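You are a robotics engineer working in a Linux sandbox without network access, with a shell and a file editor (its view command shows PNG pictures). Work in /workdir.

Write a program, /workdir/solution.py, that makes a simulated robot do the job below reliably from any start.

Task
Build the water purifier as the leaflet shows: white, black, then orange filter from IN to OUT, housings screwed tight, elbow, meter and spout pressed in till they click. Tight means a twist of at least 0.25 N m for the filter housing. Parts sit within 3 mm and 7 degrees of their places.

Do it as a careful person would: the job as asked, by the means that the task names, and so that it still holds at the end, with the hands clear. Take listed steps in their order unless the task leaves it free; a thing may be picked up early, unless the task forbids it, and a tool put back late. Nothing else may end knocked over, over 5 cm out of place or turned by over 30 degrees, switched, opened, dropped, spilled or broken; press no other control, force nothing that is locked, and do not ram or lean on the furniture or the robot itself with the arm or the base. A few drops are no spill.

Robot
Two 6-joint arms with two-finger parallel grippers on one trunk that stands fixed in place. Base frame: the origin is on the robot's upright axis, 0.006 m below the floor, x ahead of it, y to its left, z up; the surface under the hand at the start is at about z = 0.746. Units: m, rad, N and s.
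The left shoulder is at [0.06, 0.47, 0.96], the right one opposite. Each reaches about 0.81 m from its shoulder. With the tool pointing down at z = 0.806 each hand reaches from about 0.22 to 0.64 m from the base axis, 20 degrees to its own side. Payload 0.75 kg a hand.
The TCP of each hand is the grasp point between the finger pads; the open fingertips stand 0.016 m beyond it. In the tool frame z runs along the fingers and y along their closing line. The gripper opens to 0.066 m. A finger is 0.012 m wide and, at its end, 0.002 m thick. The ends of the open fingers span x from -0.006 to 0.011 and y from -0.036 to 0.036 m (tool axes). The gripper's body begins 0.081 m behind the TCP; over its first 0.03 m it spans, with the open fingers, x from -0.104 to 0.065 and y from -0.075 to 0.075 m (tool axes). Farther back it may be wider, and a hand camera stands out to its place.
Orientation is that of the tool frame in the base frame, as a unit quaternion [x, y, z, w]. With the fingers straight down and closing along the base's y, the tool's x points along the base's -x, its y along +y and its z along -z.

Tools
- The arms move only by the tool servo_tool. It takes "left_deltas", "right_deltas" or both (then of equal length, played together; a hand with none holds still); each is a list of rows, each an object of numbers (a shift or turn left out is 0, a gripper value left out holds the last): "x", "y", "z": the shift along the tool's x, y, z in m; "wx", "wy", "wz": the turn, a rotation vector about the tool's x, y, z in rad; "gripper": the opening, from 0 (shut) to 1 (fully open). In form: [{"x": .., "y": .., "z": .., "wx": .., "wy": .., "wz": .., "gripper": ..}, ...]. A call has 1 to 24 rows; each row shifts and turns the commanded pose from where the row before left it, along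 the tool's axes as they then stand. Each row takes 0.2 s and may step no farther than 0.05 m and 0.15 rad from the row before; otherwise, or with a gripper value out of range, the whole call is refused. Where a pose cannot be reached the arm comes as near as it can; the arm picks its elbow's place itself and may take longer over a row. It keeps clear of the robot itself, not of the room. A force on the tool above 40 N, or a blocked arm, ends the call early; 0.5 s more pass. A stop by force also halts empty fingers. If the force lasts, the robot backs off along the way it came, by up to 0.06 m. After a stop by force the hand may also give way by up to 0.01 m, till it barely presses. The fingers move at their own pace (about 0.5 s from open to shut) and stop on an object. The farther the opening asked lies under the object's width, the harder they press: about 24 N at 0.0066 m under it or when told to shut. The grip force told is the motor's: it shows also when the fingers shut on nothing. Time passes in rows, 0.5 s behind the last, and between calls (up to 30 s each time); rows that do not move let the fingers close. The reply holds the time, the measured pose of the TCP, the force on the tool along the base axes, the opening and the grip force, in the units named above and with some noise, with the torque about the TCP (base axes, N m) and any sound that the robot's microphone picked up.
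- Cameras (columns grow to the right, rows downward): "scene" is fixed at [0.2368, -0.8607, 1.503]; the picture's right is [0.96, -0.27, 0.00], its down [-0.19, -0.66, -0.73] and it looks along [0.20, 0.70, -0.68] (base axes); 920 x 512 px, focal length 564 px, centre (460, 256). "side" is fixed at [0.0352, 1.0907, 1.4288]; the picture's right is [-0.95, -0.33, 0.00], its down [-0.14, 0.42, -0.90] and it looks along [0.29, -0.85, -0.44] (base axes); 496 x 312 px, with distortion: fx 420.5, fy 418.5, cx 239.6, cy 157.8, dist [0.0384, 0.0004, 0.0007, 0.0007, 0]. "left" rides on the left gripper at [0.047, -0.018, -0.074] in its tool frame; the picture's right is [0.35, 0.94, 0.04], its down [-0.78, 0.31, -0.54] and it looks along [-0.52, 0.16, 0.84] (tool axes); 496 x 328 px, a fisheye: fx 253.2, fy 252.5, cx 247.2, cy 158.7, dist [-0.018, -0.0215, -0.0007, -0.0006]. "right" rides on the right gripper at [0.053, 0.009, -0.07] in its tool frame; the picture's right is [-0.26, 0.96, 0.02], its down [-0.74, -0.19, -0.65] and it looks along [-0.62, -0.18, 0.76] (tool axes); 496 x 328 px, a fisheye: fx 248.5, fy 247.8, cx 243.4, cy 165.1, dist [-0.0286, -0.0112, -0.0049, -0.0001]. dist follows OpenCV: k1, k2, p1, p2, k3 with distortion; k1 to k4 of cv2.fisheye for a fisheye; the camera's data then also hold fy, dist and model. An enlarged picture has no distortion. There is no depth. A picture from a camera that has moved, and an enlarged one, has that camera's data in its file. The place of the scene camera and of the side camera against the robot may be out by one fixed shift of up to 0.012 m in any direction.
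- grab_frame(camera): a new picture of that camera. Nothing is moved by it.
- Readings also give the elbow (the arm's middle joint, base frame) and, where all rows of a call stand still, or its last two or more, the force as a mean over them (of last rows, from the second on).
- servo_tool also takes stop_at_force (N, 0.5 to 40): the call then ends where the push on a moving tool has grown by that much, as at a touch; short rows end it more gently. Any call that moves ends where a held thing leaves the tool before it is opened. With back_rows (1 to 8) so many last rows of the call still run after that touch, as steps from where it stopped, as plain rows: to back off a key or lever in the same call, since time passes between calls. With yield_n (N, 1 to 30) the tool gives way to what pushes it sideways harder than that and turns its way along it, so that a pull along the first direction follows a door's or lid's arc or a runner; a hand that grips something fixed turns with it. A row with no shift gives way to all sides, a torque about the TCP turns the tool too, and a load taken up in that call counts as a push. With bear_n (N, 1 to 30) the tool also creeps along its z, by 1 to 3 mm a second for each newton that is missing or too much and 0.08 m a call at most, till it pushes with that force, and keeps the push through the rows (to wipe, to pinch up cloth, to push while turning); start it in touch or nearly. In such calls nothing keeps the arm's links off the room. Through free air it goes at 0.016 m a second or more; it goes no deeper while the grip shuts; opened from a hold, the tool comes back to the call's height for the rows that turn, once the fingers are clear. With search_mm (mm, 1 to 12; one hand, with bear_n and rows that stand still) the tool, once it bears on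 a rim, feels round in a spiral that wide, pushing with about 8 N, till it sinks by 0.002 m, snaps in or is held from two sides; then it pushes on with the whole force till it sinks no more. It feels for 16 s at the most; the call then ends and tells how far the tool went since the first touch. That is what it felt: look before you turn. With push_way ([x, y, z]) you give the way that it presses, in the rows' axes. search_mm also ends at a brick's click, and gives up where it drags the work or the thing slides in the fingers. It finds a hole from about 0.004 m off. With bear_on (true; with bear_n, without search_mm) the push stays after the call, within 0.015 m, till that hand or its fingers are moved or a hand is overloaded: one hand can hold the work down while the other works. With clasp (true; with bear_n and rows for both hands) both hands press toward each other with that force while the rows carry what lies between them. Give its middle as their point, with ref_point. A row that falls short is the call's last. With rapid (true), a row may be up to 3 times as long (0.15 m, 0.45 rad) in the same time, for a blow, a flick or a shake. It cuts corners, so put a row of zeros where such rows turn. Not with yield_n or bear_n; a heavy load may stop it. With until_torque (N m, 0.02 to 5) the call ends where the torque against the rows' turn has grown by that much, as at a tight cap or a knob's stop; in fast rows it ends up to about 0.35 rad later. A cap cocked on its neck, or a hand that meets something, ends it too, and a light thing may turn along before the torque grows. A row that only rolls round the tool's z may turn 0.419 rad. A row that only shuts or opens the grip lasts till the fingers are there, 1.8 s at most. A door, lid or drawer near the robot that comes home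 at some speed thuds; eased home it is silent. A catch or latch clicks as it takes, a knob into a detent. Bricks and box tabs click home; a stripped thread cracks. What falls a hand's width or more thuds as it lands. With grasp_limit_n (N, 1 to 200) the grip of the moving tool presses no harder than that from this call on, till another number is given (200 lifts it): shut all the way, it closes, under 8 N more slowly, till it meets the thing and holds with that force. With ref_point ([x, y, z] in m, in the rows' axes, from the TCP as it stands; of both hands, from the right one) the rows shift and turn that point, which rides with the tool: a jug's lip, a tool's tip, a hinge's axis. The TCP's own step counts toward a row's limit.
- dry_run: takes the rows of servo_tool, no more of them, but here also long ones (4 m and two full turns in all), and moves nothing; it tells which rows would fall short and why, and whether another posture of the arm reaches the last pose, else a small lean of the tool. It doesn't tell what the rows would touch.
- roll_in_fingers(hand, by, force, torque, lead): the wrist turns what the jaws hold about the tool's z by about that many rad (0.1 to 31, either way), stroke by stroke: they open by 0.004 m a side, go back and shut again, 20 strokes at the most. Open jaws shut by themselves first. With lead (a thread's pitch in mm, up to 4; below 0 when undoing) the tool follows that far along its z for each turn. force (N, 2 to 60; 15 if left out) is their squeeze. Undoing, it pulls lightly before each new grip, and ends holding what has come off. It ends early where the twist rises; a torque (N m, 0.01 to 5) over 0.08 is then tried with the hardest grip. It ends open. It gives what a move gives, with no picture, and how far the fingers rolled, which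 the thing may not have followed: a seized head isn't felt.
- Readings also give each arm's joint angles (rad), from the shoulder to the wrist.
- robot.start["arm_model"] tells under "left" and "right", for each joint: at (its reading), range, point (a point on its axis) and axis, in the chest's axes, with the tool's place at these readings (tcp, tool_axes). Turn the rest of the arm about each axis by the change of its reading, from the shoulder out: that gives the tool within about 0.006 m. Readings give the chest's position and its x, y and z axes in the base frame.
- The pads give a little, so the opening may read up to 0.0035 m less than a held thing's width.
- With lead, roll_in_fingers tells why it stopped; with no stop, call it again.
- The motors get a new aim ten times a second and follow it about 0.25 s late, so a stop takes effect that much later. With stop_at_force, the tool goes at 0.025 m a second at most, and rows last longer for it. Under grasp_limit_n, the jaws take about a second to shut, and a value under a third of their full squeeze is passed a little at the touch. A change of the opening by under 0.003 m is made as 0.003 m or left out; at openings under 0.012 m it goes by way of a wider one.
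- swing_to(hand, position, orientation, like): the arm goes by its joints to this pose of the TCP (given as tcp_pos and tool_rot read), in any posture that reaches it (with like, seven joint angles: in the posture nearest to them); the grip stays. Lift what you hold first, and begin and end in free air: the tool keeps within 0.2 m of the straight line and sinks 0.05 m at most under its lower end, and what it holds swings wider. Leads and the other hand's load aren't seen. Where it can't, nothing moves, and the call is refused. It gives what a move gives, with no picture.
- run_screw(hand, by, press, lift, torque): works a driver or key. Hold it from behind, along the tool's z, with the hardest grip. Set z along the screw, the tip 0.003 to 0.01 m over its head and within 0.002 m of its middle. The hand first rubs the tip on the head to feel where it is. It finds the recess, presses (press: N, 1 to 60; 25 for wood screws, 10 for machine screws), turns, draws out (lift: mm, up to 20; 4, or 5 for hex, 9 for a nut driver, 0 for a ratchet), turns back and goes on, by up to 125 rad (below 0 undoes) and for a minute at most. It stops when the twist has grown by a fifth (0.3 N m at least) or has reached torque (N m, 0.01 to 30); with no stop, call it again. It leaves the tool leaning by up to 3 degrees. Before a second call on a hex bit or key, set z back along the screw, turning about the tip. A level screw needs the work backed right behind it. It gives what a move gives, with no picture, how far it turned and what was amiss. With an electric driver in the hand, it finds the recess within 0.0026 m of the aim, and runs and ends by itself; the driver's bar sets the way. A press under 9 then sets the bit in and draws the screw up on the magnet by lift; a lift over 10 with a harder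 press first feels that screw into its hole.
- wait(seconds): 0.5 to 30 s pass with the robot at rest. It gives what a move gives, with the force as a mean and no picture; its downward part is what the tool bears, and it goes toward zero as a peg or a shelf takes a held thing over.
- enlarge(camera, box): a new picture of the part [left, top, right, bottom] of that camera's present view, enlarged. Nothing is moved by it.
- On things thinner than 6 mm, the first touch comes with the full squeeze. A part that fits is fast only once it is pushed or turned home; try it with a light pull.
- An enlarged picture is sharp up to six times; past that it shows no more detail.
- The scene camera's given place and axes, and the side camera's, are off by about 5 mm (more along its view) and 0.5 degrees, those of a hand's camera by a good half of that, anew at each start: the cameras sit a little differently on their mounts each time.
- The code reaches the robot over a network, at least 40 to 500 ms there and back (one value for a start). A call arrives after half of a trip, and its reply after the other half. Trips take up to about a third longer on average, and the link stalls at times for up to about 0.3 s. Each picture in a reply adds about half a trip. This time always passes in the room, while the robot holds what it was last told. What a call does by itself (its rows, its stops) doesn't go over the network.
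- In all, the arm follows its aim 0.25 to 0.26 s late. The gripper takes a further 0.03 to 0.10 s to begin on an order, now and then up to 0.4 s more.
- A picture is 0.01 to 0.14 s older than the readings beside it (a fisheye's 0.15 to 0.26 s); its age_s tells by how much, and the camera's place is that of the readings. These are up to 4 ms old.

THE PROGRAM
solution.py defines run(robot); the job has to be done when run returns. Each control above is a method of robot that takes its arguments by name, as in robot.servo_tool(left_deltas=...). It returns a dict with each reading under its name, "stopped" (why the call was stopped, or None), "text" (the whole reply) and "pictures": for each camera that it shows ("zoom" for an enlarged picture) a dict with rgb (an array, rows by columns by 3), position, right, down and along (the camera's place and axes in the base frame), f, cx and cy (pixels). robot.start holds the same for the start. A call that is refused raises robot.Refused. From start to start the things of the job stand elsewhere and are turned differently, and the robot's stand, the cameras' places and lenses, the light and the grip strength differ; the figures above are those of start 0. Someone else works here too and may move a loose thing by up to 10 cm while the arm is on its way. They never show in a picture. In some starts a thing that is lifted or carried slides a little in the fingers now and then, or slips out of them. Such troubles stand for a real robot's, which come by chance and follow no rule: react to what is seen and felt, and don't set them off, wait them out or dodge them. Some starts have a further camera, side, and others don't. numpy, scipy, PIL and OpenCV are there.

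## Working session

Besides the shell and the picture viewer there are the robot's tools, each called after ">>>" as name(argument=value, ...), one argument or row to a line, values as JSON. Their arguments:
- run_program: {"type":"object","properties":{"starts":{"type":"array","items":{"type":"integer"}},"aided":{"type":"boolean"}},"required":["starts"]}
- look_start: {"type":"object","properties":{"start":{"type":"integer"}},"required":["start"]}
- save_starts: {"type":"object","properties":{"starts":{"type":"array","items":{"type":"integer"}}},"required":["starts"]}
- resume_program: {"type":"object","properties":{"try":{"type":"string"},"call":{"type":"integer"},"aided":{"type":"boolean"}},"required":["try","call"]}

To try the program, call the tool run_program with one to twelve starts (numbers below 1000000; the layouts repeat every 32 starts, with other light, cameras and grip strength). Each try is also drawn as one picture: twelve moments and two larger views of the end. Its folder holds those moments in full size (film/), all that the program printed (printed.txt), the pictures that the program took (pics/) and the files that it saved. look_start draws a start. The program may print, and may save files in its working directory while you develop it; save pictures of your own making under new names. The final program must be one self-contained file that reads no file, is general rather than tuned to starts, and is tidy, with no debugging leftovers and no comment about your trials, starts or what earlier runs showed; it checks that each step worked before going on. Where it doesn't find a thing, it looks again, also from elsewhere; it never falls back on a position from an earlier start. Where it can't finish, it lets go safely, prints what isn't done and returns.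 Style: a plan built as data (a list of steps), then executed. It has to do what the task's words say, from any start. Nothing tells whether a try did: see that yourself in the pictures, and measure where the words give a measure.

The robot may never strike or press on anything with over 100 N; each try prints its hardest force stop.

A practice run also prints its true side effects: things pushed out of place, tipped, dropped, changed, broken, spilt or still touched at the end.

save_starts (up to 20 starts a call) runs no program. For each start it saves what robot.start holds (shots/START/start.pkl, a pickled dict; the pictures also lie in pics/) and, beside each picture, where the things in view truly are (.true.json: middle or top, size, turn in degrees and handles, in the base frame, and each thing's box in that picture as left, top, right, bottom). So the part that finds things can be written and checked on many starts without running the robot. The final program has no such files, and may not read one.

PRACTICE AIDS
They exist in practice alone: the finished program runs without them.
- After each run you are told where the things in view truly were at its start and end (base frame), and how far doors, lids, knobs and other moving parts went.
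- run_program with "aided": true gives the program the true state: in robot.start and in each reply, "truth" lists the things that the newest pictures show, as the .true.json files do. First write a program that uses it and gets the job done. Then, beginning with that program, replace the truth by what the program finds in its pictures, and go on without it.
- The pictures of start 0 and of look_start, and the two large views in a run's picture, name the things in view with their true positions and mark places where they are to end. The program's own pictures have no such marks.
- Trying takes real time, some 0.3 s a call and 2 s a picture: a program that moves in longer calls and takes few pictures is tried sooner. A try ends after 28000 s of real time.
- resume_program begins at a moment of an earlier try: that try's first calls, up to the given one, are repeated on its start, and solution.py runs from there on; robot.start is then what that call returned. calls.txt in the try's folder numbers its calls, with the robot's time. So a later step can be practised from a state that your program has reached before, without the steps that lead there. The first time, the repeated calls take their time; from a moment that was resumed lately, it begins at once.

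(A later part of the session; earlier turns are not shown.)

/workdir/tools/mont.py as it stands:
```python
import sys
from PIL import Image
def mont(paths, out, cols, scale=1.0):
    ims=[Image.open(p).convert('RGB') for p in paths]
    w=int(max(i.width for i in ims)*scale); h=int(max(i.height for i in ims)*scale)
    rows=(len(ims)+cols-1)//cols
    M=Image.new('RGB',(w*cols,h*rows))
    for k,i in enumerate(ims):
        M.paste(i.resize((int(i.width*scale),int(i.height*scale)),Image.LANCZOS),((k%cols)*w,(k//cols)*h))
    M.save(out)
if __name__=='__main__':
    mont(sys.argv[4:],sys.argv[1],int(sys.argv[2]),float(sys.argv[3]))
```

View /workdir/v/a.png

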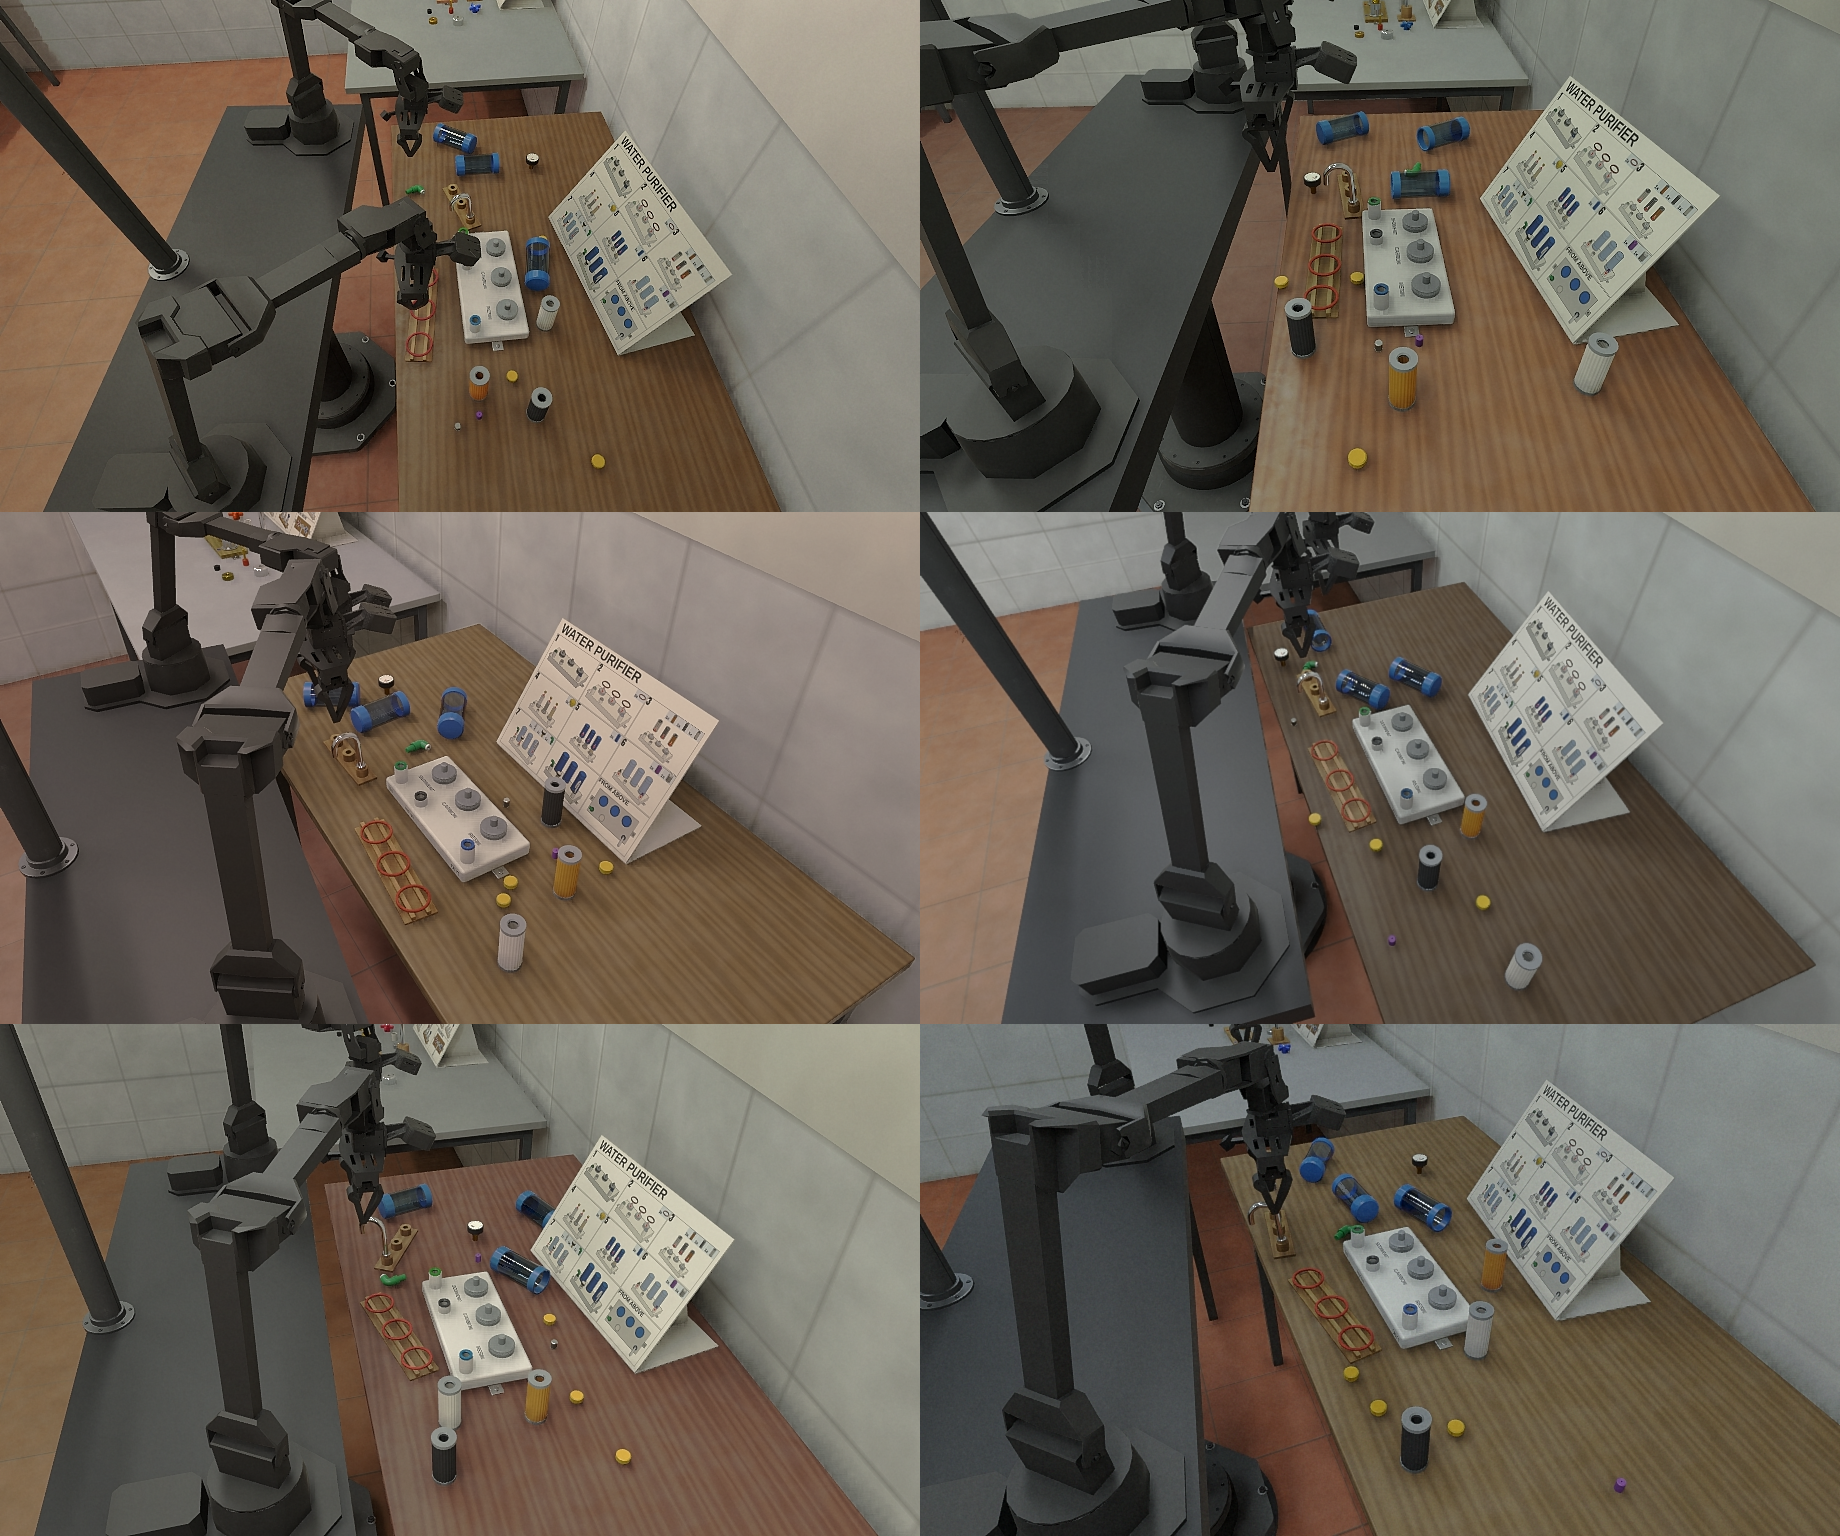

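View /workdir/v/b.png

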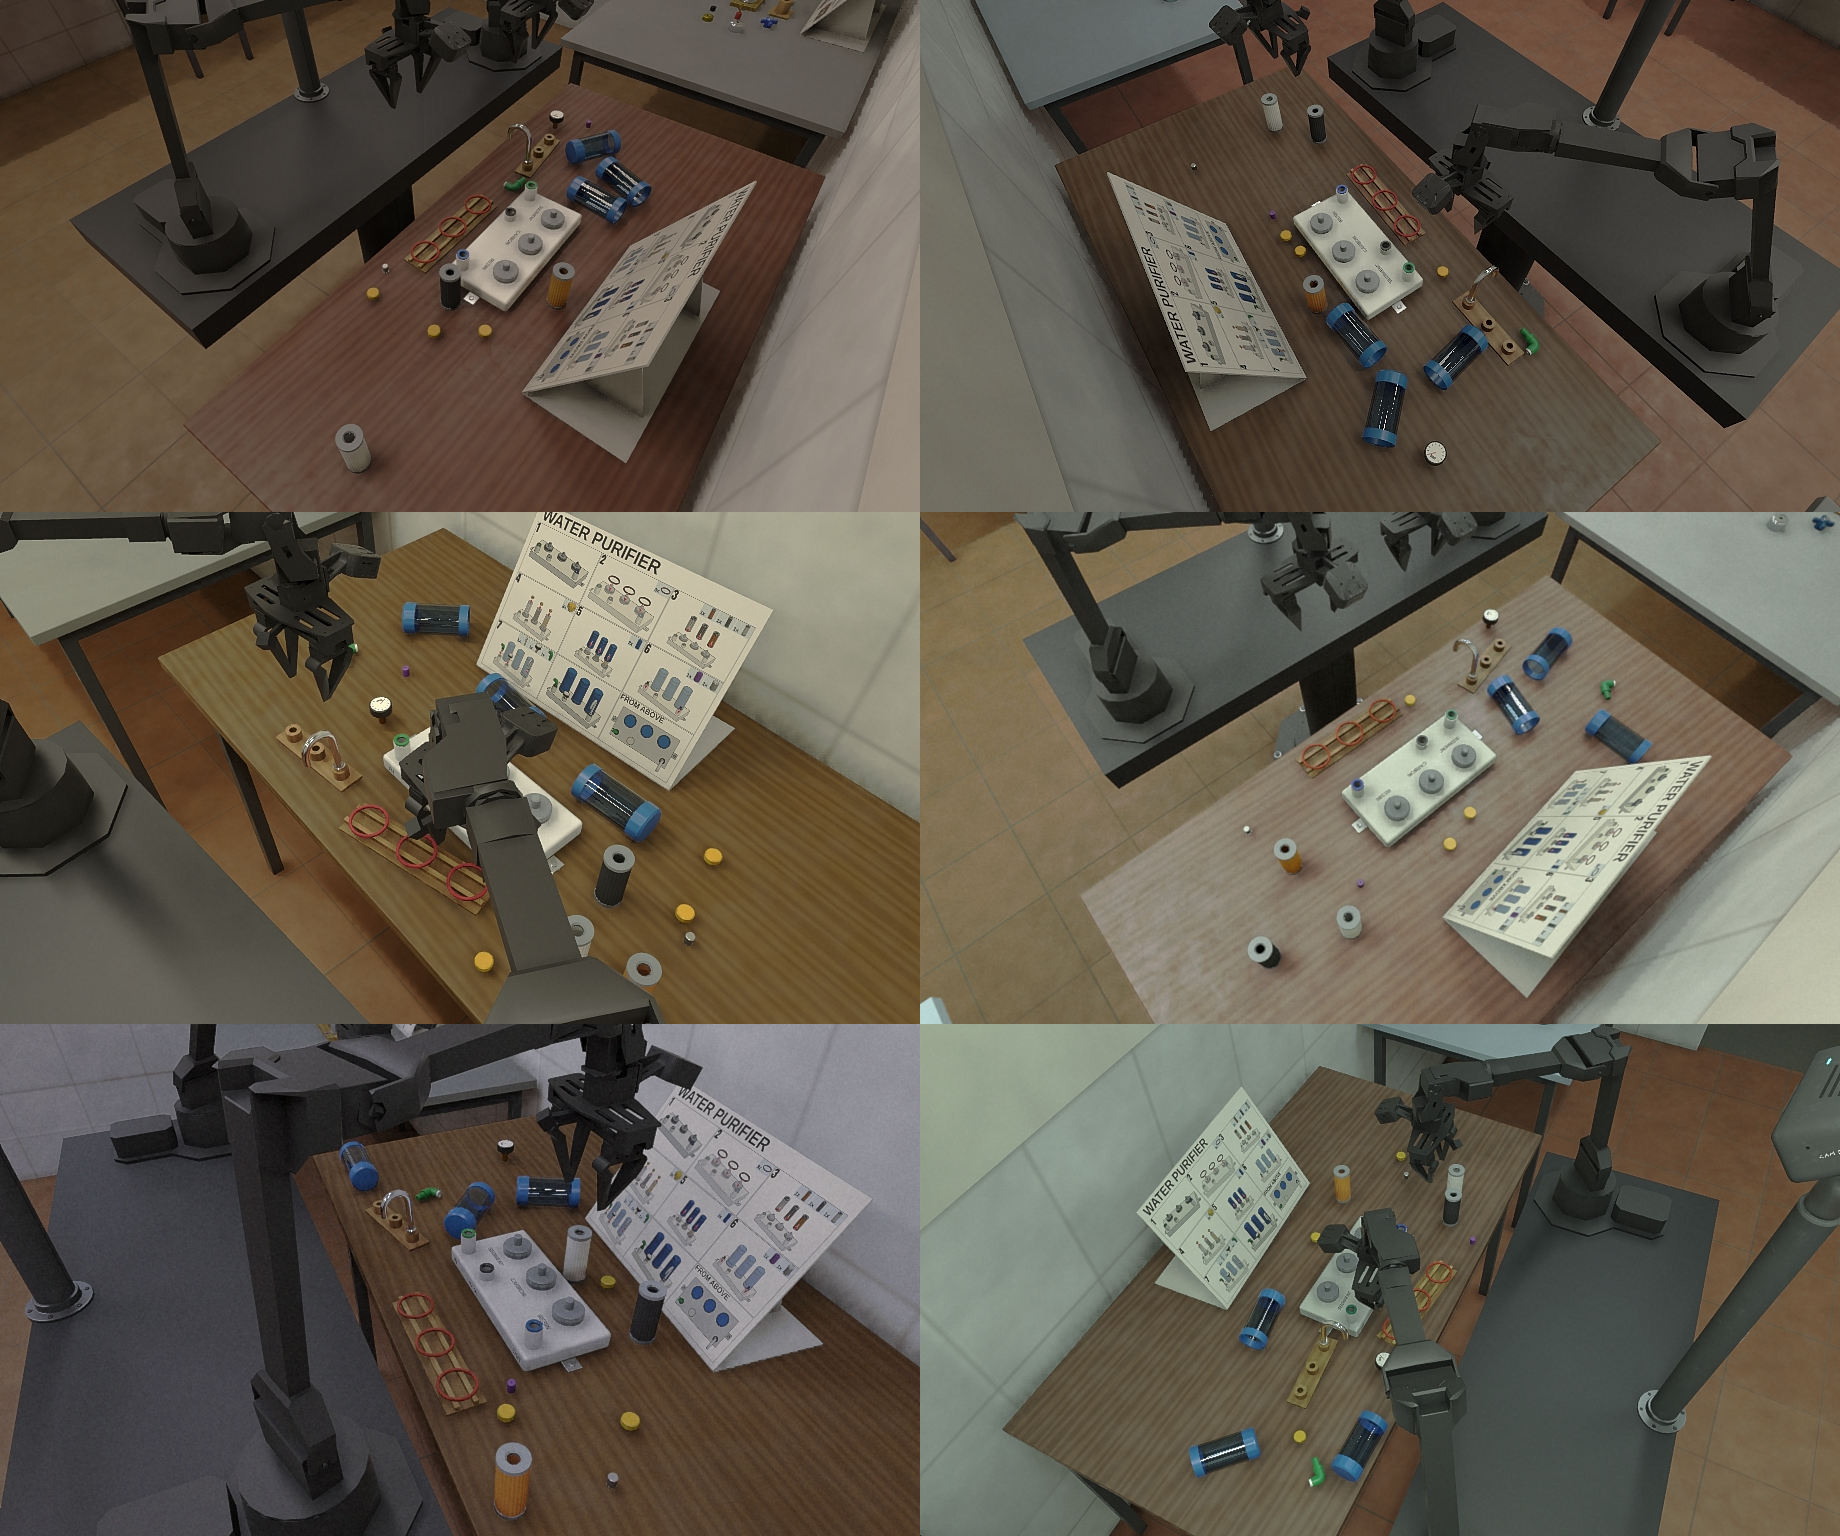

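```bash
cd /workdir; mkdir -p src
python3 - <<'EOF'
import pickle,numpy as np
from scipy.spatial.transform import Rotation as Rot
np.set_printoptions(precision=3,suppress=True,linewidth=200)
for s in range(16):
    d=pickle.load(open(f'shots/{s}/start.pkl','rb'))
    o=[]
    for h in('left','right'):
        R=Rot.from_quat(d[h+'_tool_rot']).as_matrix();p=np.array(d[h+'_tcp_pos']);c=d['pictures'][h]
        o+=[R.T@(c['position']-p),R.T@c['along'],R.T@c['right'],round(c['f']),c['rgb'].shape[:2]]
    print(s,*o, d['pictures']['side']['position'])
d=pickle.load(open(f'shots/0/start.pkl','rb'));c=d['pictures']['scene']
for u,v,z in[(495,226,.786),(511,257,.786),(530,290,.786),(452,212,.81),(465,245,.79),(496,301,.81)]:
    r=c['along']+c['right']*(u-c['cx'])/c['f']+c['down']*(v-c['cy'])/c['f']
    p=c['position']+r*(z-c['position'][2])/r[2]
    print(p,np.hypot(p[0]-.06,p[1]-.47),np.hypot(p[0]-.06,p[1]+.47))
EOF
cat > solution.py <<'EOF'
import numpy as np, pickle, time
from scipy.spatial.transform import Rotation as Rot
np.set_printoptions(precision=4,suppress=True,linewidth=200)
def run(robot):
    def call(name,**k):
        t=time.time(); r=getattr(robot,name)(**k)
        print('##',name,'real %.2f'%(time.time()-t),'sim',r.get('time'),list(r.get('pictures',{})), type(r.get('pictures')), r.get('stopped'))
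        return r
    r=call('servo_tool',right_deltas=[{'z':-0.01}]); print(r['text']); print(list(r))
    r=call('servo_tool',right_deltas=[{'z':0.01}]*3+[{}]*2); print(r['right_tcp_pos'])
    r=call('servo_tool',right_deltas=[{'z':0.001}]*24); print(r['right_tcp_pos'])
    r=call('wait',seconds=1); print(r['text'])
    r=call('grab_frame',camera='right'); print(r['text'][:300], list(r))
    r=call('grab_frame',camera='scene')
    r=call('enlarge',camera='right',box=[150,0,350,40]); print(list(r))
    r=call('enlarge',camera='right',box=[0,0,496,328]); print(r['text'])
    r=call('enlarge',camera='scene',box=[400,200,440,240]); print(r['text'])
    r=call('dry_run',right_deltas=[{'x':-0.3,'z':0.1}]); print(r['text'],list(r))
    r=call('swing_to',hand='right',position=[0.2,-0.6,1.1],orientation=[0,1,0,0]); print(r['text'])
    r=call('swing_to',hand='left',position=[0.2,0.6,1.1],orientation=[0,1,0,0]); print(r['left_tcp_pos'])
    r=call('servo_tool',right_deltas=[{'gripper':0}]); print(r['right_opening'],r['right_finger_force'])
    r=call('enlarge',camera='right',box=[100,30,400,320])
    r=call('grab_frame',camera='scene')
EOF
```

```text
0 [ 0.047 -0.018 -0.075] [-0.518  0.158  0.841] [0.347 0.937 0.039] 253 (328, 496) [ 0.053  0.009 -0.07 ] [-0.625 -0.185  0.758] [-0.266  0.964  0.017] 248 (328, 496) [0.035 1.091 1.429]
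1 [ 0.055 -0.02  -0.074] [-0.598  0.088  0.797] [0.213 0.976 0.052] 258 (328, 496) [ 0.047  0.014 -0.071] [-0.635 -0.12   0.763] [-0.172  0.985  0.012] 243 (328, 496) [ 0.422 -0.951  1.201]
2 [ 0.049 -0.02  -0.074] [-0.538  0.148  0.83 ] [0.31  0.95  0.032] 256 (328, 496) [ 0.051  0.015 -0.072] [-0.61  -0.166  0.775] [-0.192  0.98   0.059] 254 (328, 496) [ 0.305 -1.604  1.442]
3 [ 0.053 -0.01  -0.071] [-0.621  0.233  0.748] [0.365 0.931 0.013] 238 (328, 496) [ 0.049  0.012 -0.071] [-0.587 -0.146  0.797] [-0.206  0.978  0.027] 238 (328, 496) [-0.152 -1.518  1.475]
4 [ 0.049 -0.018 -0.074] [-0.53   0.085  0.844] [0.226 0.973 0.044] 255 (328, 496) [ 0.053  0.013 -0.072] [-0.511 -0.123  0.851] [-0.253  0.967 -0.012] 252 (328, 496) [-0.021 -1.4    1.151]
5 [ 0.05  -0.01  -0.074] [-0.598  0.227  0.769] [ 0.35   0.937 -0.005] 254 (328, 496) [ 0.047  0.009 -0.071] [-0.526 -0.165  0.835] [-0.232  0.972  0.046] 245 (328, 496) [-0.32   0.491  1.314]
6 [ 0.055 -0.016 -0.074] [-0.552  0.081  0.83 ] [0.233 0.971 0.06 ] 271 (328, 496) [ 0.054  0.012 -0.069] [-0.585 -0.192  0.788] [-0.348  0.937 -0.03 ] 252 (328, 496) [0.23  0.923 1.106]
7 [ 0.058 -0.01  -0.074] [-0.596  0.118  0.794] [0.269 0.961 0.059] 253 (328, 496) [ 0.049  0.017 -0.072] [-0.517 -0.092  0.851] [-0.198  0.98  -0.015] 240 (328, 496) [-0.031 -0.929  1.309]
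8 [ 0.049 -0.009 -0.069] [-0.638  0.131  0.759] [0.213 0.977 0.01 ] 250 (328, 496) [ 0.053  0.012 -0.069] [-0.62  -0.104  0.778] [-0.189  0.982 -0.02 ] 238 (328, 496) [-0.013 -0.919  1.331]
9 [ 0.054 -0.02  -0.074] [-0.552  0.121  0.825] [0.26  0.965 0.033] 238 (328, 496) [ 0.055  0.012 -0.074] [-0.604 -0.208  0.769] [-0.222  0.971  0.088] 234 (328, 496) [-0.056  0.818  1.23 ]
10 [ 0.055 -0.016 -0.072] [-0.596  0.152  0.788] [ 0.192  0.981 -0.044] 257 (328, 496) [ 0.045  0.013 -0.069] [-0.593 -0.124  0.795] [-0.265  0.963 -0.048] 251 (328, 496) [ 0.383 -1.042  1.074]
11 [ 0.05  -0.018 -0.072] [-0.635  0.15   0.758] [ 0.216  0.976 -0.013] 263 (328, 496) [ 0.046  0.015 -0.07 ] [-0.62  -0.178  0.764] [-0.316  0.948 -0.036] 263 (328, 496) [0.302 0.862 1.1  ]
12 [ 0.054 -0.013 -0.073] [-0.644  0.142  0.752] [ 0.177  0.984 -0.034] 259 (328, 496) [ 0.049  0.008 -0.071] [-0.595 -0.208  0.776] [-0.231  0.969  0.083] 253 (328, 496) [ 0.095 -0.91   1.299]
13 [ 0.048 -0.016 -0.074] [-0.583  0.131  0.802] [0.249 0.968 0.022] 265 (328, 496) [ 0.052  0.019 -0.068] [-0.528 -0.141  0.838] [-0.321  0.946 -0.044] 266 (328, 496) [0.014 0.792 1.187]
14 [ 0.049 -0.017 -0.071] [-0.588  0.228  0.776] [0.365 0.931 0.004] 230 (328, 496) [ 0.05   0.015 -0.074] [-0.587 -0.223  0.778] [-0.37   0.929 -0.013] 254 (328, 496) [0.304 0.939 1.155]
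15 [ 0.05  -0.008 -0.073] [-0.51   0.176  0.842] [ 0.301  0.953 -0.017] 244 (328, 496) [ 0.049  0.012 -0.074] [-0.57  -0.209  0.795] [-0.359  0.933 -0.012] 237 (328, 496) [0.323 0.973 1.281]
[ 0.536 -0.06   0.786] 0.7125068808155444 0.6278375991910811
[ 0.536 -0.153  0.786] 0.7842527953157451 0.5718769183097481
[ 0.54  -0.242  0.786] 0.858286965974568 0.531262553069409
[ 0.458 -0.024  0.81 ] 0.6342487940868422 0.5980846754764081
[ 0.462 -0.102  0.79 ] 0.6992787168313908 0.5448763919253095
[ 0.466 -0.271  0.81 ] 0.8446826770968437 0.4526993273026755
```

>>> run_program(
  starts=[0,1,2,3],
)

```text
start 0: the program ran to its end; ended at 18 s after 15 calls; force stops 0; side effects: none; picture: runs/003_start0/film.png
truly, at the start (base frame, m): sealing ring middle [0.335, -0.027, 0.763], turned 99.0 degrees; white filter middle [0.454, -0.326, 0.794], turned 52.0 degrees; filter plug middle [0.516, -0.413, 0.755], turned -53.0 degrees; sealing ring middle [0.346, -0.117, 0.763], turned 97.0 degrees; black filter middle [0.593, -0.472, 0.794], turned -7.0 degrees; filter plug middle [0.675, 0.083, 0.755], turned 20.0 degrees; sealing ring middle [0.356, -0.206, 0.763], turned -64.0 degrees; orange filter middle [0.416, -0.414, 0.794], turned 152.0 degrees; filter plug middle [0.47, -0.499, 0.755], turned 16.0 degrees; inlet strainer middle [0.565, -0.561, 0.755], turned -157.0 degrees; flow restrictor middle [0.316, -0.321, 0.755], turned 160.0 degrees; filter housing middle [0.669, 0.235, 0.776], turned 96.0 degrees; filter housing middle [0.4, 0.363, 0.776], turned -162.0 degrees; filter housing middle [0.514, 0.181, 0.776], turned -75.0 degrees; inlet elbow middle [0.361, 0.259, 0.755], turned 60.0 degrees; pressure meter middle [0.583, 0.075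, 0.767], turned -111.0 degrees
truly, at the end (base frame, m): sealing ring middle [0.335, -0.027, 0.763], turned 99.0 degrees; white filter middle [0.454, -0.326, 0.794], turned 52.0 degrees; filter plug middle [0.516, -0.413, 0.755], turned -53.0 degrees; sealing ring middle [0.346, -0.117, 0.763], turned 97.0 degrees; black filter middle [0.593, -0.472, 0.794], turned -7.0 degrees; filter plug middle [0.675, 0.083, 0.755], turned 20.0 degrees; sealing ring middle [0.356, -0.206, 0.763], turned -64.0 degrees; orange filter middle [0.416, -0.414, 0.794], turned 152.0 degrees; filter plug middle [0.47, -0.499, 0.755], turned 16.0 degrees; inlet strainer middle [0.565, -0.561, 0.755], turned -157.0 degrees; flow restrictor middle [0.316, -0.321, 0.755], turned 160.0 degrees; filter housing middle [0.669, 0.235, 0.776], turned 96.0 degrees; filter housing middle [0.4, 0.363, 0.776], turned -162.0 degrees; filter housing middle [0.514, 0.181, 0.776], turned -75.0 degrees; inlet elbow middle [0.361, 0.259, 0.755], turned 60.0 degrees; pressure meter middle [0.583, 0.075, 0.767], turned -111.0 degrees
e: [5.71, -8.78, 4.91]
left_wrist_torque: [0.29, 0.08, 0.02]
left_opening: 0.066
left_finger_force: 0.2
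left_joint angles: [0.942, 0.464, 0.0, 1.016, 0.002, 1.681, 0.937]
left_elbow: [0.1699, 0.3179, 1.2019]
right_tcp_pos: [0.3484, -0.2309, 1.032]
right_tool_rot: [-0.001, 1.0, -0.004, -0.004]
right_contact_force: [3.8, 3.6, 3.7]
right_mean force: [4.08, 3.44, 4.13]
right_wrist_torque: [-0.25, 0.16, 0.01]
right_opening: 0.066
right_finger_force: 0.1
right_joint angles: [0.693, 0.063, 0.0, 1.59, 0.0, 1.503, 0.689]
right_elbow: [0.1201, -0.42, 1.2562]
chest position: [-0.0001, 0.0, 0.9599]
chest axes: [[1.0, 0.0, 0.0], [0.0, 1.0, 0.0], [0.0, 0.0, 1.0]]
## grab_frame real 1.34 sim None ['right'] <class 'dict'> None
taken ['stopped', 'text', 'taken', 'pictures']
## grab_frame real 1.28 sim None ['scene'] <class 'dict'> None
## enlarge real 1.59 sim None ['zoom'] <class 'dict'> None
['stopped', 'text', '1.88 times; it has an f, cx and cy of its own', 'pictures']
## enlarge real 1.24 sim None ['zoom'] <class 'dict'> None
0.47 times; it has an f, cx and cy of its own
## enlarge real 1.19 sim None ['zoom'] <class 'dict'> None
12.80 times; it has an f, cx and cy of its own
## dry_run real 0.31 sim None [] <class 'dict'> None
right hand would fall short: row 1 (row 1: the arm is stretched; short by 0.071 m and 0.0 rad; no clear posture reaches the last pose from here) ['stopped', 'text', 'right hand would fall short', 'pictures']
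## swing_to real 1.54 sim 13.3 [] <class 'dict'> None
time: 13.3
left_tcp_pos: [0.3431, 0.0793, 1.0289]
left_tool_rot: [0.003, 1.0, 0.007, -0.005]
left_contact_force: [2.9, -3.2, 1.6]
left_wrist_torque: [0.09, -0.04, -0.01]
left_opening: 0.066
left_finger_force: 0.0
left_joint angles: [0.942, 0.464, 0.0, 1.016, 0.002, 1.681, 0.937]
left_elbow: [0.1699, 0.3179, 1.2019]
right_tcp_pos: [0.2024, -0.6006, 1.0978]
right_tool_rot: [0.001, 1.0, 0.003, -0.003]
right_contact_force: [5.5, -3.9, 4.5]
right_wrist_torque: [-0.12, -0.23, 0.01]
right_opening: 0.066
right_finger_force: 0.1
right_joint angles: [-0.742, -0.534, 0.0, 1.941, 0.0, 1.744, -0.742]
right_elbow: [-0.0152, -0.402, 1.2489]
chest position: [-0.0001, 0.0, 0.9599]
chest axes: [[1.0, 0.0, 0.0], [0.0, 1.0, 0.0], [0.0, 0.0, 1.0]]
## swing_to real 1.81 sim 16.1 [] <class 'dict'> None
[0.2022, 0.6012, 1.0982]
## servo_tool real 1.51 sim 17.3 [] <class 'dict'> None
0.0 18.6
## enlarge real 0.94 sim None ['zoom'] <class 'dict'> None
## grab_frame real 1.50 sim None ['scene'] <class 'dict'> None

start 1: the program ran to its end; ended at 18 s after 15 calls; force stops 0; side effects: none; picture: runs/003_start1/film.png
truly, at the start (base frame, m): sealing ring middle [0.384, 0.002, 0.765], turned -91.0 degrees; white filter middle [0.662, -0.125, 0.796], turned -47.0 degrees; filter plug middle [0.575, -0.255, 0.757], turned -30.0 degrees; sealing ring middle [0.379, -0.088, 0.765], turned -98.0 degrees; black filter middle [0.618, -0.331, 0.796], turned -26.0 degrees; filter plug middle [0.685, 0.114, 0.757], turned -90.0 degrees; sealing ring middle [0.374, -0.178, 0.765], turned -112.0 degrees; orange filter middle [0.502, -0.285, 0.796], turned 15.0 degrees; filter plug middle [0.726, -0.428, 0.757], turned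 13.0 degrees; inlet strainer middle [0.457, -0.357, 0.757], turned 38.0 degrees; flow restrictor middle [0.501, -0.336, 0.757], turned 88.0 degrees; filter housing middle [0.66, 0.026, 0.778], turned 82.0 degrees; filter housing middle [0.462, 0.501, 0.778], turned 150.0 degrees; filter housing middle [0.524, 0.385, 0.778], turned 4.0 degrees; inlet elbow middle [0.347, 0.302, 0.758], turned 121.0 degrees; pressure meter middle [0.687, 0.398, 0.769], turned -3.0 degrees
truly, at the end (base frame, m): sealing ring middle [0.384, 0.002, 0.765], turned -91.0 degrees; white filter middle [0.662, -0.125, 0.796], turned -47.0 degrees; filter plug middle [0.575, -0.255, 0.757], turned -30.0 degrees; sealing ring middle [0.379, -0.088, 0.765], turned -98.0 degrees; black filter middle [0.618, -0.331, 0.796], turned -26.0 degrees; filter plug middle [0.685, 0.114, 0.757], turned -90.0 degrees; sealing ring middle [0.374, -0.178, 0.765], turned -112.0 degrees; orange filter middle [0.502, -0.285, 0.796], turned 15.0 degrees; filter plug middle [0.726, -0.428, 0.757], turned 13.0 degrees; inlet strainer middle [0.457, -0.357, 0.757], turned 38.0 degrees; flow restrictor middle [0.501, -0.336, 0.757], turned 88.0 degrees; filter housing middle [0.66, 0.026, 0.778], turned 82.0 degrees; filter housing middle [0.462, 0.501, 0.778], turned 150.0 degrees; filter housing middle [0.524, 0.385, 0.778], turned 4.0 degrees; inlet elbow middle [0.347, 0.302, 0.758], turned 121.0 degrees; pressure meter middle [0.687, 0.398, 0.769], turned -3.0 degrees
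 -0.79]
left_wrist_torque: [-0.15, -0.03, -0.03]
left_opening: 0.0661
left_finger_force: 0.1
left_joint angles: [0.712, 0.147, 0.0, 1.553, -0.003, 1.459, 0.71]
left_elbow: [0.1379, 0.403, 1.2478]
right_tcp_pos: [0.3813, -0.1685, 0.9481]
right_tool_rot: [-0.002, 1.0, -0.001, -0.002]
right_contact_force: [0.2, 0.9, 4.9]
right_mean force: [0.72, 0.7, 4.05]
right_wrist_torque: [-0.23, 0.19, 0.01]
right_opening: 0.0661
right_finger_force: 0.0
right_joint angles: [0.754, 0.323, 0.0, 1.51, 0.002, 1.314, 0.749]
right_elbow: [0.1707, -0.3658, 1.2261]
chest position: [0.0002, 0.0001, 0.9599]
chest axes: [[1.0, 0.0, 0.0], [0.0, 1.0, 0.0], [0.0, 0.0, 1.0]]
## grab_frame real 1.46 sim None ['right'] <class 'dict'> None
taken ['stopped', 'text', 'taken', 'pictures']
## grab_frame real 1.24 sim None ['scene'] <class 'dict'> None
## enlarge real 1.66 sim None ['zoom'] <class 'dict'> None
['stopped', 'text', '1.86 times; it has an f, cx and cy of its own', 'pictures']
## enlarge real 1.20 sim None ['zoom'] <class 'dict'> None
0.48 times; it has an f, cx and cy of its own
## enlarge real 1.39 sim None ['zoom'] <class 'dict'> None
12.80 times; it has an f, cx and cy of its own
## dry_run real 0.23 sim None [] <class 'dict'> None
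right hand would fall short: row 1 (row 1: the arm is stretched; short by 0.118 m and 0.0 rad; no clear posture reaches the last pose from here) ['stopped', 'text', 'right hand would fall short', 'pictures']
## swing_to real 1.58 sim 13.6 [] <class 'dict'> None
time: 13.6
left_tcp_pos: [0.3608, 0.2108, 1.0097]
left_tool_rot: [0.001, 1.0, 0.007, -0.004]
left_contact_force: [-1.2, 1.2, -1.3]
left_wrist_torque: [-0.11, -0.01, -0.01]
left_opening: 0.0661
left_finger_force: 0.2
left_joint angles: [0.714, 0.147, 0.0, 1.553, -0.003, 1.459, 0.71]
left_elbow: [0.1379, 0.403, 1.2478]
right_tcp_pos: [0.2021, -0.6008, 1.0978]
right_tool_rot: [-0.002, 1.0, 0.002, -0.002]
right_contact_force: [4.2, -3.6, 3.4]
right_wrist_torque: [-0.2, -0.21, -0.01]
right_opening: 0.0661
right_finger_force: 0.0
right_joint angles: [-0.744, -0.536, 0.0, 1.943, 0.0, 1.74, -0.747]
right_elbow: [-0.015, -0.4011, 1.2481]
chest position: [0.0002, 0.0001, 0.9599]
chest axes: [[1.0, 0.0, 0.0], [0.0, 1.0, 0.0], [0.0, 0.0, 1.0]]
## swing_to real 1.58 sim 16.1 [] <class 'dict'> None
[0.2018, 0.6013, 1.0977]
## servo_tool real 1.57 sim 17.4 [] <class 'dict'> None
0.0 18.2
## enlarge real 1.29 sim None ['zoom'] <class 'dict'> None
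## grab_frame real 0.97 sim None ['scene'] <class 'dict'> None

start 2: the program ran to its end; ended at 18 s after 15 calls; force stops 0; side effects: none; picture: runs/003_start2/film.png
truly, at the start (base frame, m): sealing ring middle [0.348, 0.025, 0.748], turned 92.0 degrees; white filter middle [0.767, -0.32, 0.779], turned 42.0 degrees; filter plug middle [0.278, -0.112, 0.74], turned 29.0 degrees; sealing ring middle [0.352, -0.07, 0.748], turned -88.0 degrees; black filter middle [0.335, -0.256, 0.779], turned -70.0 degrees; filter plug middle [0.429, -0.449, 0.74], turned 171.0 degrees; sealing ring middle [0.353, -0.155, 0.748], turned 92.0 degrees; orange filter middle [0.489, -0.35, 0.779], turned 86.0 degrees; filter plug middle [0.413, -0.1, 0.74], turned -34.0 degrees; inlet strainer middle [0.454, -0.256, 0.74], turned 132.0 degrees; flow restrictor middle [0.519, -0.244, 0.74], turned -68.0 degrees; filter housing middle [0.351, 0.443, 0.761], turned 29.0 degrees; filter housing middle [0.537, 0.184, 0.761], turned -175.0 degrees; filter housing middle [0.607, 0.417, 0.761], turned -150.0 degrees; inlet elbow middle [0.527, 0.275, 0.741], turned -14.0 degrees; pressure meter middle [0.303, 0.191, 0.752], turned 84.0 degrees
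truly, at the end (base frame, m): sealing ring middle [0.348, 0.025, 0.748], turned 92.0 degrees; white filter middle [0.767, -0.32, 0.779], turned 42.0 degrees; filter plug middle [0.278, -0.112, 0.74], turned 29.0 degrees; sealing ring middle [0.352, -0.07, 0.748], turned -88.0 degrees; black filter middle [0.335, -0.256, 0.779], turned -70.0 degrees; filter plug middle [0.429, -0.449, 0.74], turned 171.0 degrees; sealing ring middle [0.353, -0.155, 0.748], turned 92.0 degrees; orange filter middle [0.489, -0.35, 0.779], turned 86.0 degrees; filter plug middle [0.413, -0.1, 0.74], turned -34.0 degrees; inlet strainer middle [0.454, -0.256, 0.74], turned 132.0 degrees; flow restrictor middle [0.519, -0.244, 0.74], turned -68.0 degrees; filter housing middle [0.351, 0.443, 0.761], turned 29.0 degrees; filter housing middle [0.537, 0.184, 0.761], turned -175.0 degrees; filter housing middle [0.607, 0.417, 0.761], turned -150.0 degrees; inlet elbow middle [0.527, 0.275, 0.741], turned -14.0 degrees; pressure meter middle [0.303, 0.191, 0.752], turned 84.0 degrees
ning: 0.066
left_finger_force: 0.1
left_joint angles: [1.063, 0.33, 0.0, 1.082, 0.0, 1.747, 1.059]
left_elbow: [0.135, 0.3359, 1.225]
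right_tcp_pos: [0.3115, -0.1641, 1.0016]
right_tool_rot: [-0.003, 1.0, 0.0, -0.003]
right_contact_force: [0.6, -0.7, 3.8]
right_mean force: [0.32, 0.49, 3.59]
right_wrist_torque: [-0.1, 0.18, -0.01]
right_opening: 0.066
right_finger_force: 0.1
right_joint angles: [0.88, 0.14, 0.0, 1.59, 0.005, 1.415, 0.874]
right_elbow: [0.124, -0.3919, 1.249]
chest position: [0.0, 0.0001, 0.9602]
chest axes: [[1.0, 0.0, 0.0], [0.0, 1.0, 0.0], [0.0, 0.0, 1.0]]
## grab_frame real 1.49 sim None ['right'] <class 'dict'> None
taken ['stopped', 'text', 'taken', 'pictures']
## grab_frame real 1.35 sim None ['scene'] <class 'dict'> None
## enlarge real 1.71 sim None ['zoom'] <class 'dict'> None
['stopped', 'text', '1.95 times; it has an f, cx and cy of its own', 'pictures']
## enlarge real 1.28 sim None ['zoom'] <class 'dict'> None
0.46 times; it has an f, cx and cy of its own
## enlarge real 1.41 sim None ['zoom'] <class 'dict'> None
12.80 times; it has an f, cx and cy of its own
## dry_run real 0.25 sim None [] <class 'dict'> None
right hand would fall short: row 1 (row 1: the arm is stretched; short by 0.057 m and 0.0 rad; no clear posture reaches the last pose from here; it does with the tool turned by [0.367, -0.367, 0.0] rad about the base axes) ['stopped', 'text', 'right hand would fall short', 'pictures']
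## swing_to real 1.66 sim 13.4 [] <class 'dict'> None
time: 13.4
left_tcp_pos: [0.2772, 0.0803, 1.0723]
left_tool_rot: [0.002, 1.0, 0.008, -0.004]
left_contact_force: [-1.6, 2.8, -1.6]
left_wrist_torque: [-0.09, -0.11, -0.01]
left_opening: 0.066
left_finger_force: 0.0
left_joint angles: [1.063, 0.33, 0.0, 1.082, 0.0, 1.747, 1.059]
left_elbow: [0.135, 0.3359, 1.225]
right_tcp_pos: [0.2016, -0.6011, 1.0977]
right_tool_rot: [-0.002, 1.0, 0.003, -0.003]
right_contact_force: [5.0, -3.9, 3.7]
right_wrist_torque: [-0.22, -0.12, -0.02]
right_opening: 0.066
right_finger_force: 0.1
right_joint angles: [-0.747, -0.532, 0.0, 1.941, 0.0, 1.744, -0.752]
right_elbow: [-0.014, -0.4011, 1.2489]
chest position: [0.0, 0.0001, 0.9602]
chest axes: [[1.0, 0.0, 0.0], [0.0, 1.0, 0.0], [0.0, 0.0, 1.0]]
## swing_to real 1.87 sim 16.3 [] <class 'dict'> None
[0.2019, 0.6006, 1.0979]
## servo_tool real 1.47 sim 17.5 [] <class 'dict'> None
0.0 19.6
## enlarge real 1.34 sim None ['zoom'] <class 'dict'> None
## grab_frame real 1.20 sim None ['scene'] <class 'dict'> None

start 3: the program ran to its end; ended at 23 s after 15 calls; force stops 0; side effects: none; picture: runs/003_start3/film.png
truly, at the start (base frame, m): sealing ring middle [0.323, -0.09, 0.765], turned -86.0 degrees; white filter middle [0.424, -0.435, 0.796], turned -17.0 degrees; filter plug middle [0.467, -0.328, 0.757], turned -79.0 degrees; sealing ring middle [0.324, -0.177, 0.765], turned 71.0 degrees; black filter middle [0.644, -0.181, 0.796], turned 19.0 degrees; filter plug middle [0.496, -0.297, 0.757], turned 31.0 degrees; sealing ring middle [0.327, -0.265, 0.765], turned 92.0 degrees; orange filter middle [0.576, -0.345, 0.796], turned -93.0 degrees; filter plug middle [0.668, -0.335, 0.757], turned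 20.0 degrees; inlet strainer middle [0.585, -0.109, 0.757], turned -106.0 degrees; flow restrictor middle [0.604, -0.267, 0.757], turned -158.0 degrees; filter housing middle [0.374, 0.369, 0.778], turned 157.0 degrees; filter housing middle [0.6, 0.188, 0.778], turned 62.0 degrees; filter housing middle [0.452, 0.257, 0.778], turned 12.0 degrees; inlet elbow middle [0.492, 0.127, 0.758], turned 112.0 degrees; pressure meter middle [0.505, 0.364, 0.769], turned 4.0 degrees
truly, at the end (base frame, m): sealing ring middle [0.323, -0.09, 0.765], turned -86.0 degrees; white filter middle [0.424, -0.435, 0.796], turned -17.0 degrees; filter plug middle [0.467, -0.328, 0.757], turned -79.0 degrees; sealing ring middle [0.324, -0.177, 0.765], turned 71.0 degrees; black filter middle [0.644, -0.181, 0.796], turned 19.0 degrees; filter plug middle [0.496, -0.297, 0.757], turned 31.0 degrees; sealing ring middle [0.327, -0.265, 0.765], turned 92.0 degrees; orange filter middle [0.576, -0.345, 0.796], turned -93.0 degrees; filter plug middle [0.668, -0.335, 0.757], turned 20.0 degrees; inlet strainer middle [0.585, -0.109, 0.757], turned -106.0 degrees; flow restrictor middle [0.604, -0.267, 0.757], turned -158.0 degrees; filter housing middle [0.374, 0.369, 0.778], turned 157.0 degrees; filter housing middle [0.6, 0.188, 0.778], turned 62.0 degrees; filter housing middle [0.452, 0.257, 0.778], turned 12.0 degrees; inlet elbow middle [0.492, 0.127, 0.758], turned 112.0 degrees; pressure meter middle [0.505, 0.364, 0.769], turned 4.0 degrees
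066
left_finger_force: 0.0
left_joint angles: [0.908, 0.291, 0.0, 1.354, 0.002, 1.513, 0.904]
left_elbow: [0.148, 0.357, 1.2301]
right_tcp_pos: [0.2604, -0.1238, 1.0459]
right_tool_rot: [-0.003, 1.0, -0.011, -0.008]
right_contact_force: [5.4, 9.4, 2.8]
right_mean force: [5.43, 9.75, 3.35]
right_wrist_torque: [-0.26, 0.09, -0.01]
right_opening: 0.066
right_finger_force: 0.0
right_joint angles: [1.045, 0.157, 0.0, 1.419, 0.002, 1.593, 1.038]
right_elbow: [0.113, -0.379, 1.2471]
chest position: [0.0002, -0.0, 0.96]
chest axes: [[1.0, 0.0, 0.0], [0.0, 1.0, 0.0], [0.0, 0.0, 1.0]]
## grab_frame real 1.59 sim None ['right'] <class 'dict'> None
taken ['stopped', 'text', 'taken', 'pictures']
## grab_frame real 1.35 sim None ['scene'] <class 'dict'> None
## enlarge real 1.75 sim None ['zoom'] <class 'dict'> None
['stopped', 'text', '1.84 times; it has an f, cx and cy of its own', 'pictures']
## enlarge real 1.12 sim None ['zoom'] <class 'dict'> None
0.49 times; it has an f, cx and cy of its own
## enlarge real 1.22 sim None ['zoom'] <class 'dict'> None
12.80 times; it has an f, cx and cy of its own
## dry_run real 0.40 sim None [] <class 'dict'> None
right hand would fall short: row 1 (row 1: the arm is stretched; short by 0.05 m and 0.0 rad; no clear posture reaches the last pose from here; it does with the tool turned by [0.367, -0.367, 0.0] rad about the base axes) ['stopped', 'text', 'right hand would fall short', 'pictures']
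## swing_to real 1.90 sim 16.9 [] <class 'dict'> None
time: 16.9
left_tcp_pos: [0.3299, 0.1242, 1.0074]
left_tool_rot: [0.002, 1.0, 0.007, -0.006]
left_contact_force: [-1.4, 1.9, -0.9]
left_wrist_torque: [-0.12, -0.07, 0.02]
left_opening: 0.066
left_finger_force: 0.2
left_joint angles: [0.908, 0.291, 0.0, 1.354, 0.002, 1.513, 0.904]
left_elbow: [0.148, 0.357, 1.2301]
right_tcp_pos: [0.2015, -0.6009, 1.0976]
right_tool_rot: [-0.001, 1.0, 0.003, -0.004]
right_contact_force: [4.2, -3.5, 4.0]
right_wrist_torque: [-0.23, -0.1, 0.0]
right_opening: 0.066
right_finger_force: 0.0
right_joint angles: [-0.745, -0.534, 0.0, 1.943, -0.002, 1.744, -0.749]
right_elbow: [-0.015, -0.4008, 1.2481]
chest position: [0.0002, -0.0, 0.96]
chest axes: [[1.0, 0.0, 0.0], [0.0, 1.0, 0.0], [0.0, 0.0, 1.0]]
## swing_to real 2.47 sim 19.9 [] <class 'dict'> None
[0.2015, 0.6019, 1.0975]
## servo_tool real 0.96 sim 21.4 [] <class 'dict'> None
0.0 24.9
## enlarge real 1.37 sim None ['zoom'] <class 'dict'> None
## grab_frame real 1.51 sim None ['scene'] <class 'dict'> None
```

```bash
cd /workdir; ls runs; cut -c1-400 runs/002_start0/printed.txt; ls runs/002_start0/pics | tr '\n' ' '; cat runs/002_start0/calls.txt | cut -c1-200; ls -la --time-style=full-iso runs/*/printed.txt
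```

```text
001_start0
003_start0
003_start1
003_start2
003_start3
-rw-r--r-- 1 agent agent 10987 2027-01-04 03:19:27.328952252 +0000 runs/001_start0/printed.txt
-rw-r--r-- 1 agent agent  4132 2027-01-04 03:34:25.916995210 +0000 runs/003_start0/printed.txt
-rw-r--r-- 1 agent agent  4156 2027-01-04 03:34:26.332995230 +0000 runs/003_start1/printed.txt
-rw-r--r-- 1 agent agent  4202 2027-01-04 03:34:27.008995262 +0000 runs/003_start2/printed.txt
-rw-r--r-- 1 agent agent  4216 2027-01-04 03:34:27.256995274 +0000 runs/003_start3/printed.txtcut: runs/002_start0/printed.txt: No such file or directory
ls: cannot access 'runs/002_start0/pics': No such file or directory
cat: runs/002_start0/calls.txt: No such file or directory
```

```bash
cd /workdir; grep '^##' runs/003_start0/printed.txt | head -5;  grep -m1 "^\['stopped" runs/003_start0/printed.txt; ls runs/003_start0/pics/*.png | xargs -n1 basename | tr '\n' ' '; cut -c1-160 runs/003_start0/calls.txt; P=runs/003_start0/pics; python3 tools/mont.py v/a.png 3 1 $(ls $P/*zoom.png | sed -n '1p;2p;4p') $(ls $P/*right.png | tail -1)
```

```text
## servo_tool real 0.54 sim 0.8 [] <class 'dict'> None
## servo_tool real 0.88 sim 2.5 [] <class 'dict'> None
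## servo_tool real 2.86 sim 7.9 [] <class 'dict'> None
## wait real 1.93 sim 9.6 [] <class 'dict'> None
## grab_frame real 1.34 sim None ['right'] <class 'dict'> None
['stopped', 'text', 'time', 'left_tcp_pos', 'left_tool_rot', 'left_contact_force', 'left_wrist_torque', 'left_opening', 'left_finger_force', 'left_joint angles', 'left_elbow', 'right_tcp_pos', 'right_tool_rot', 'right_contact_force', 'right_wrist_torque', 'right_opening', 'right_finger_force', 'right_joint angles', 'right_elbow', "right joints allow a turn about the tool's z of", 'chest position', 'chest axes', 'pictures']
000_left.png 000_right.png 000_scene.png 000_side.png 006_right.png 007_scene.png 008_zoom.png 009_zoom.png 010_zoom.png 016_zoom.png 017_scene.png 1 0.8 s servo_tool
2 2.5 s servo_tool
3 7.9 s servo_tool
4 9.6 s wait
5 9.7 s grab_frame
6 9.9 s grab_frame
7 10.2 s enlarge
8 10.4 s enlarge
9 10.7 s enlarge
10 10.9 s dry_run
11 13.3 s swing_to
12 16.1 s swing_to
13 17.3 s servo_tool
14 17.5 s enlarge
15 17.7 s grab_frame
```

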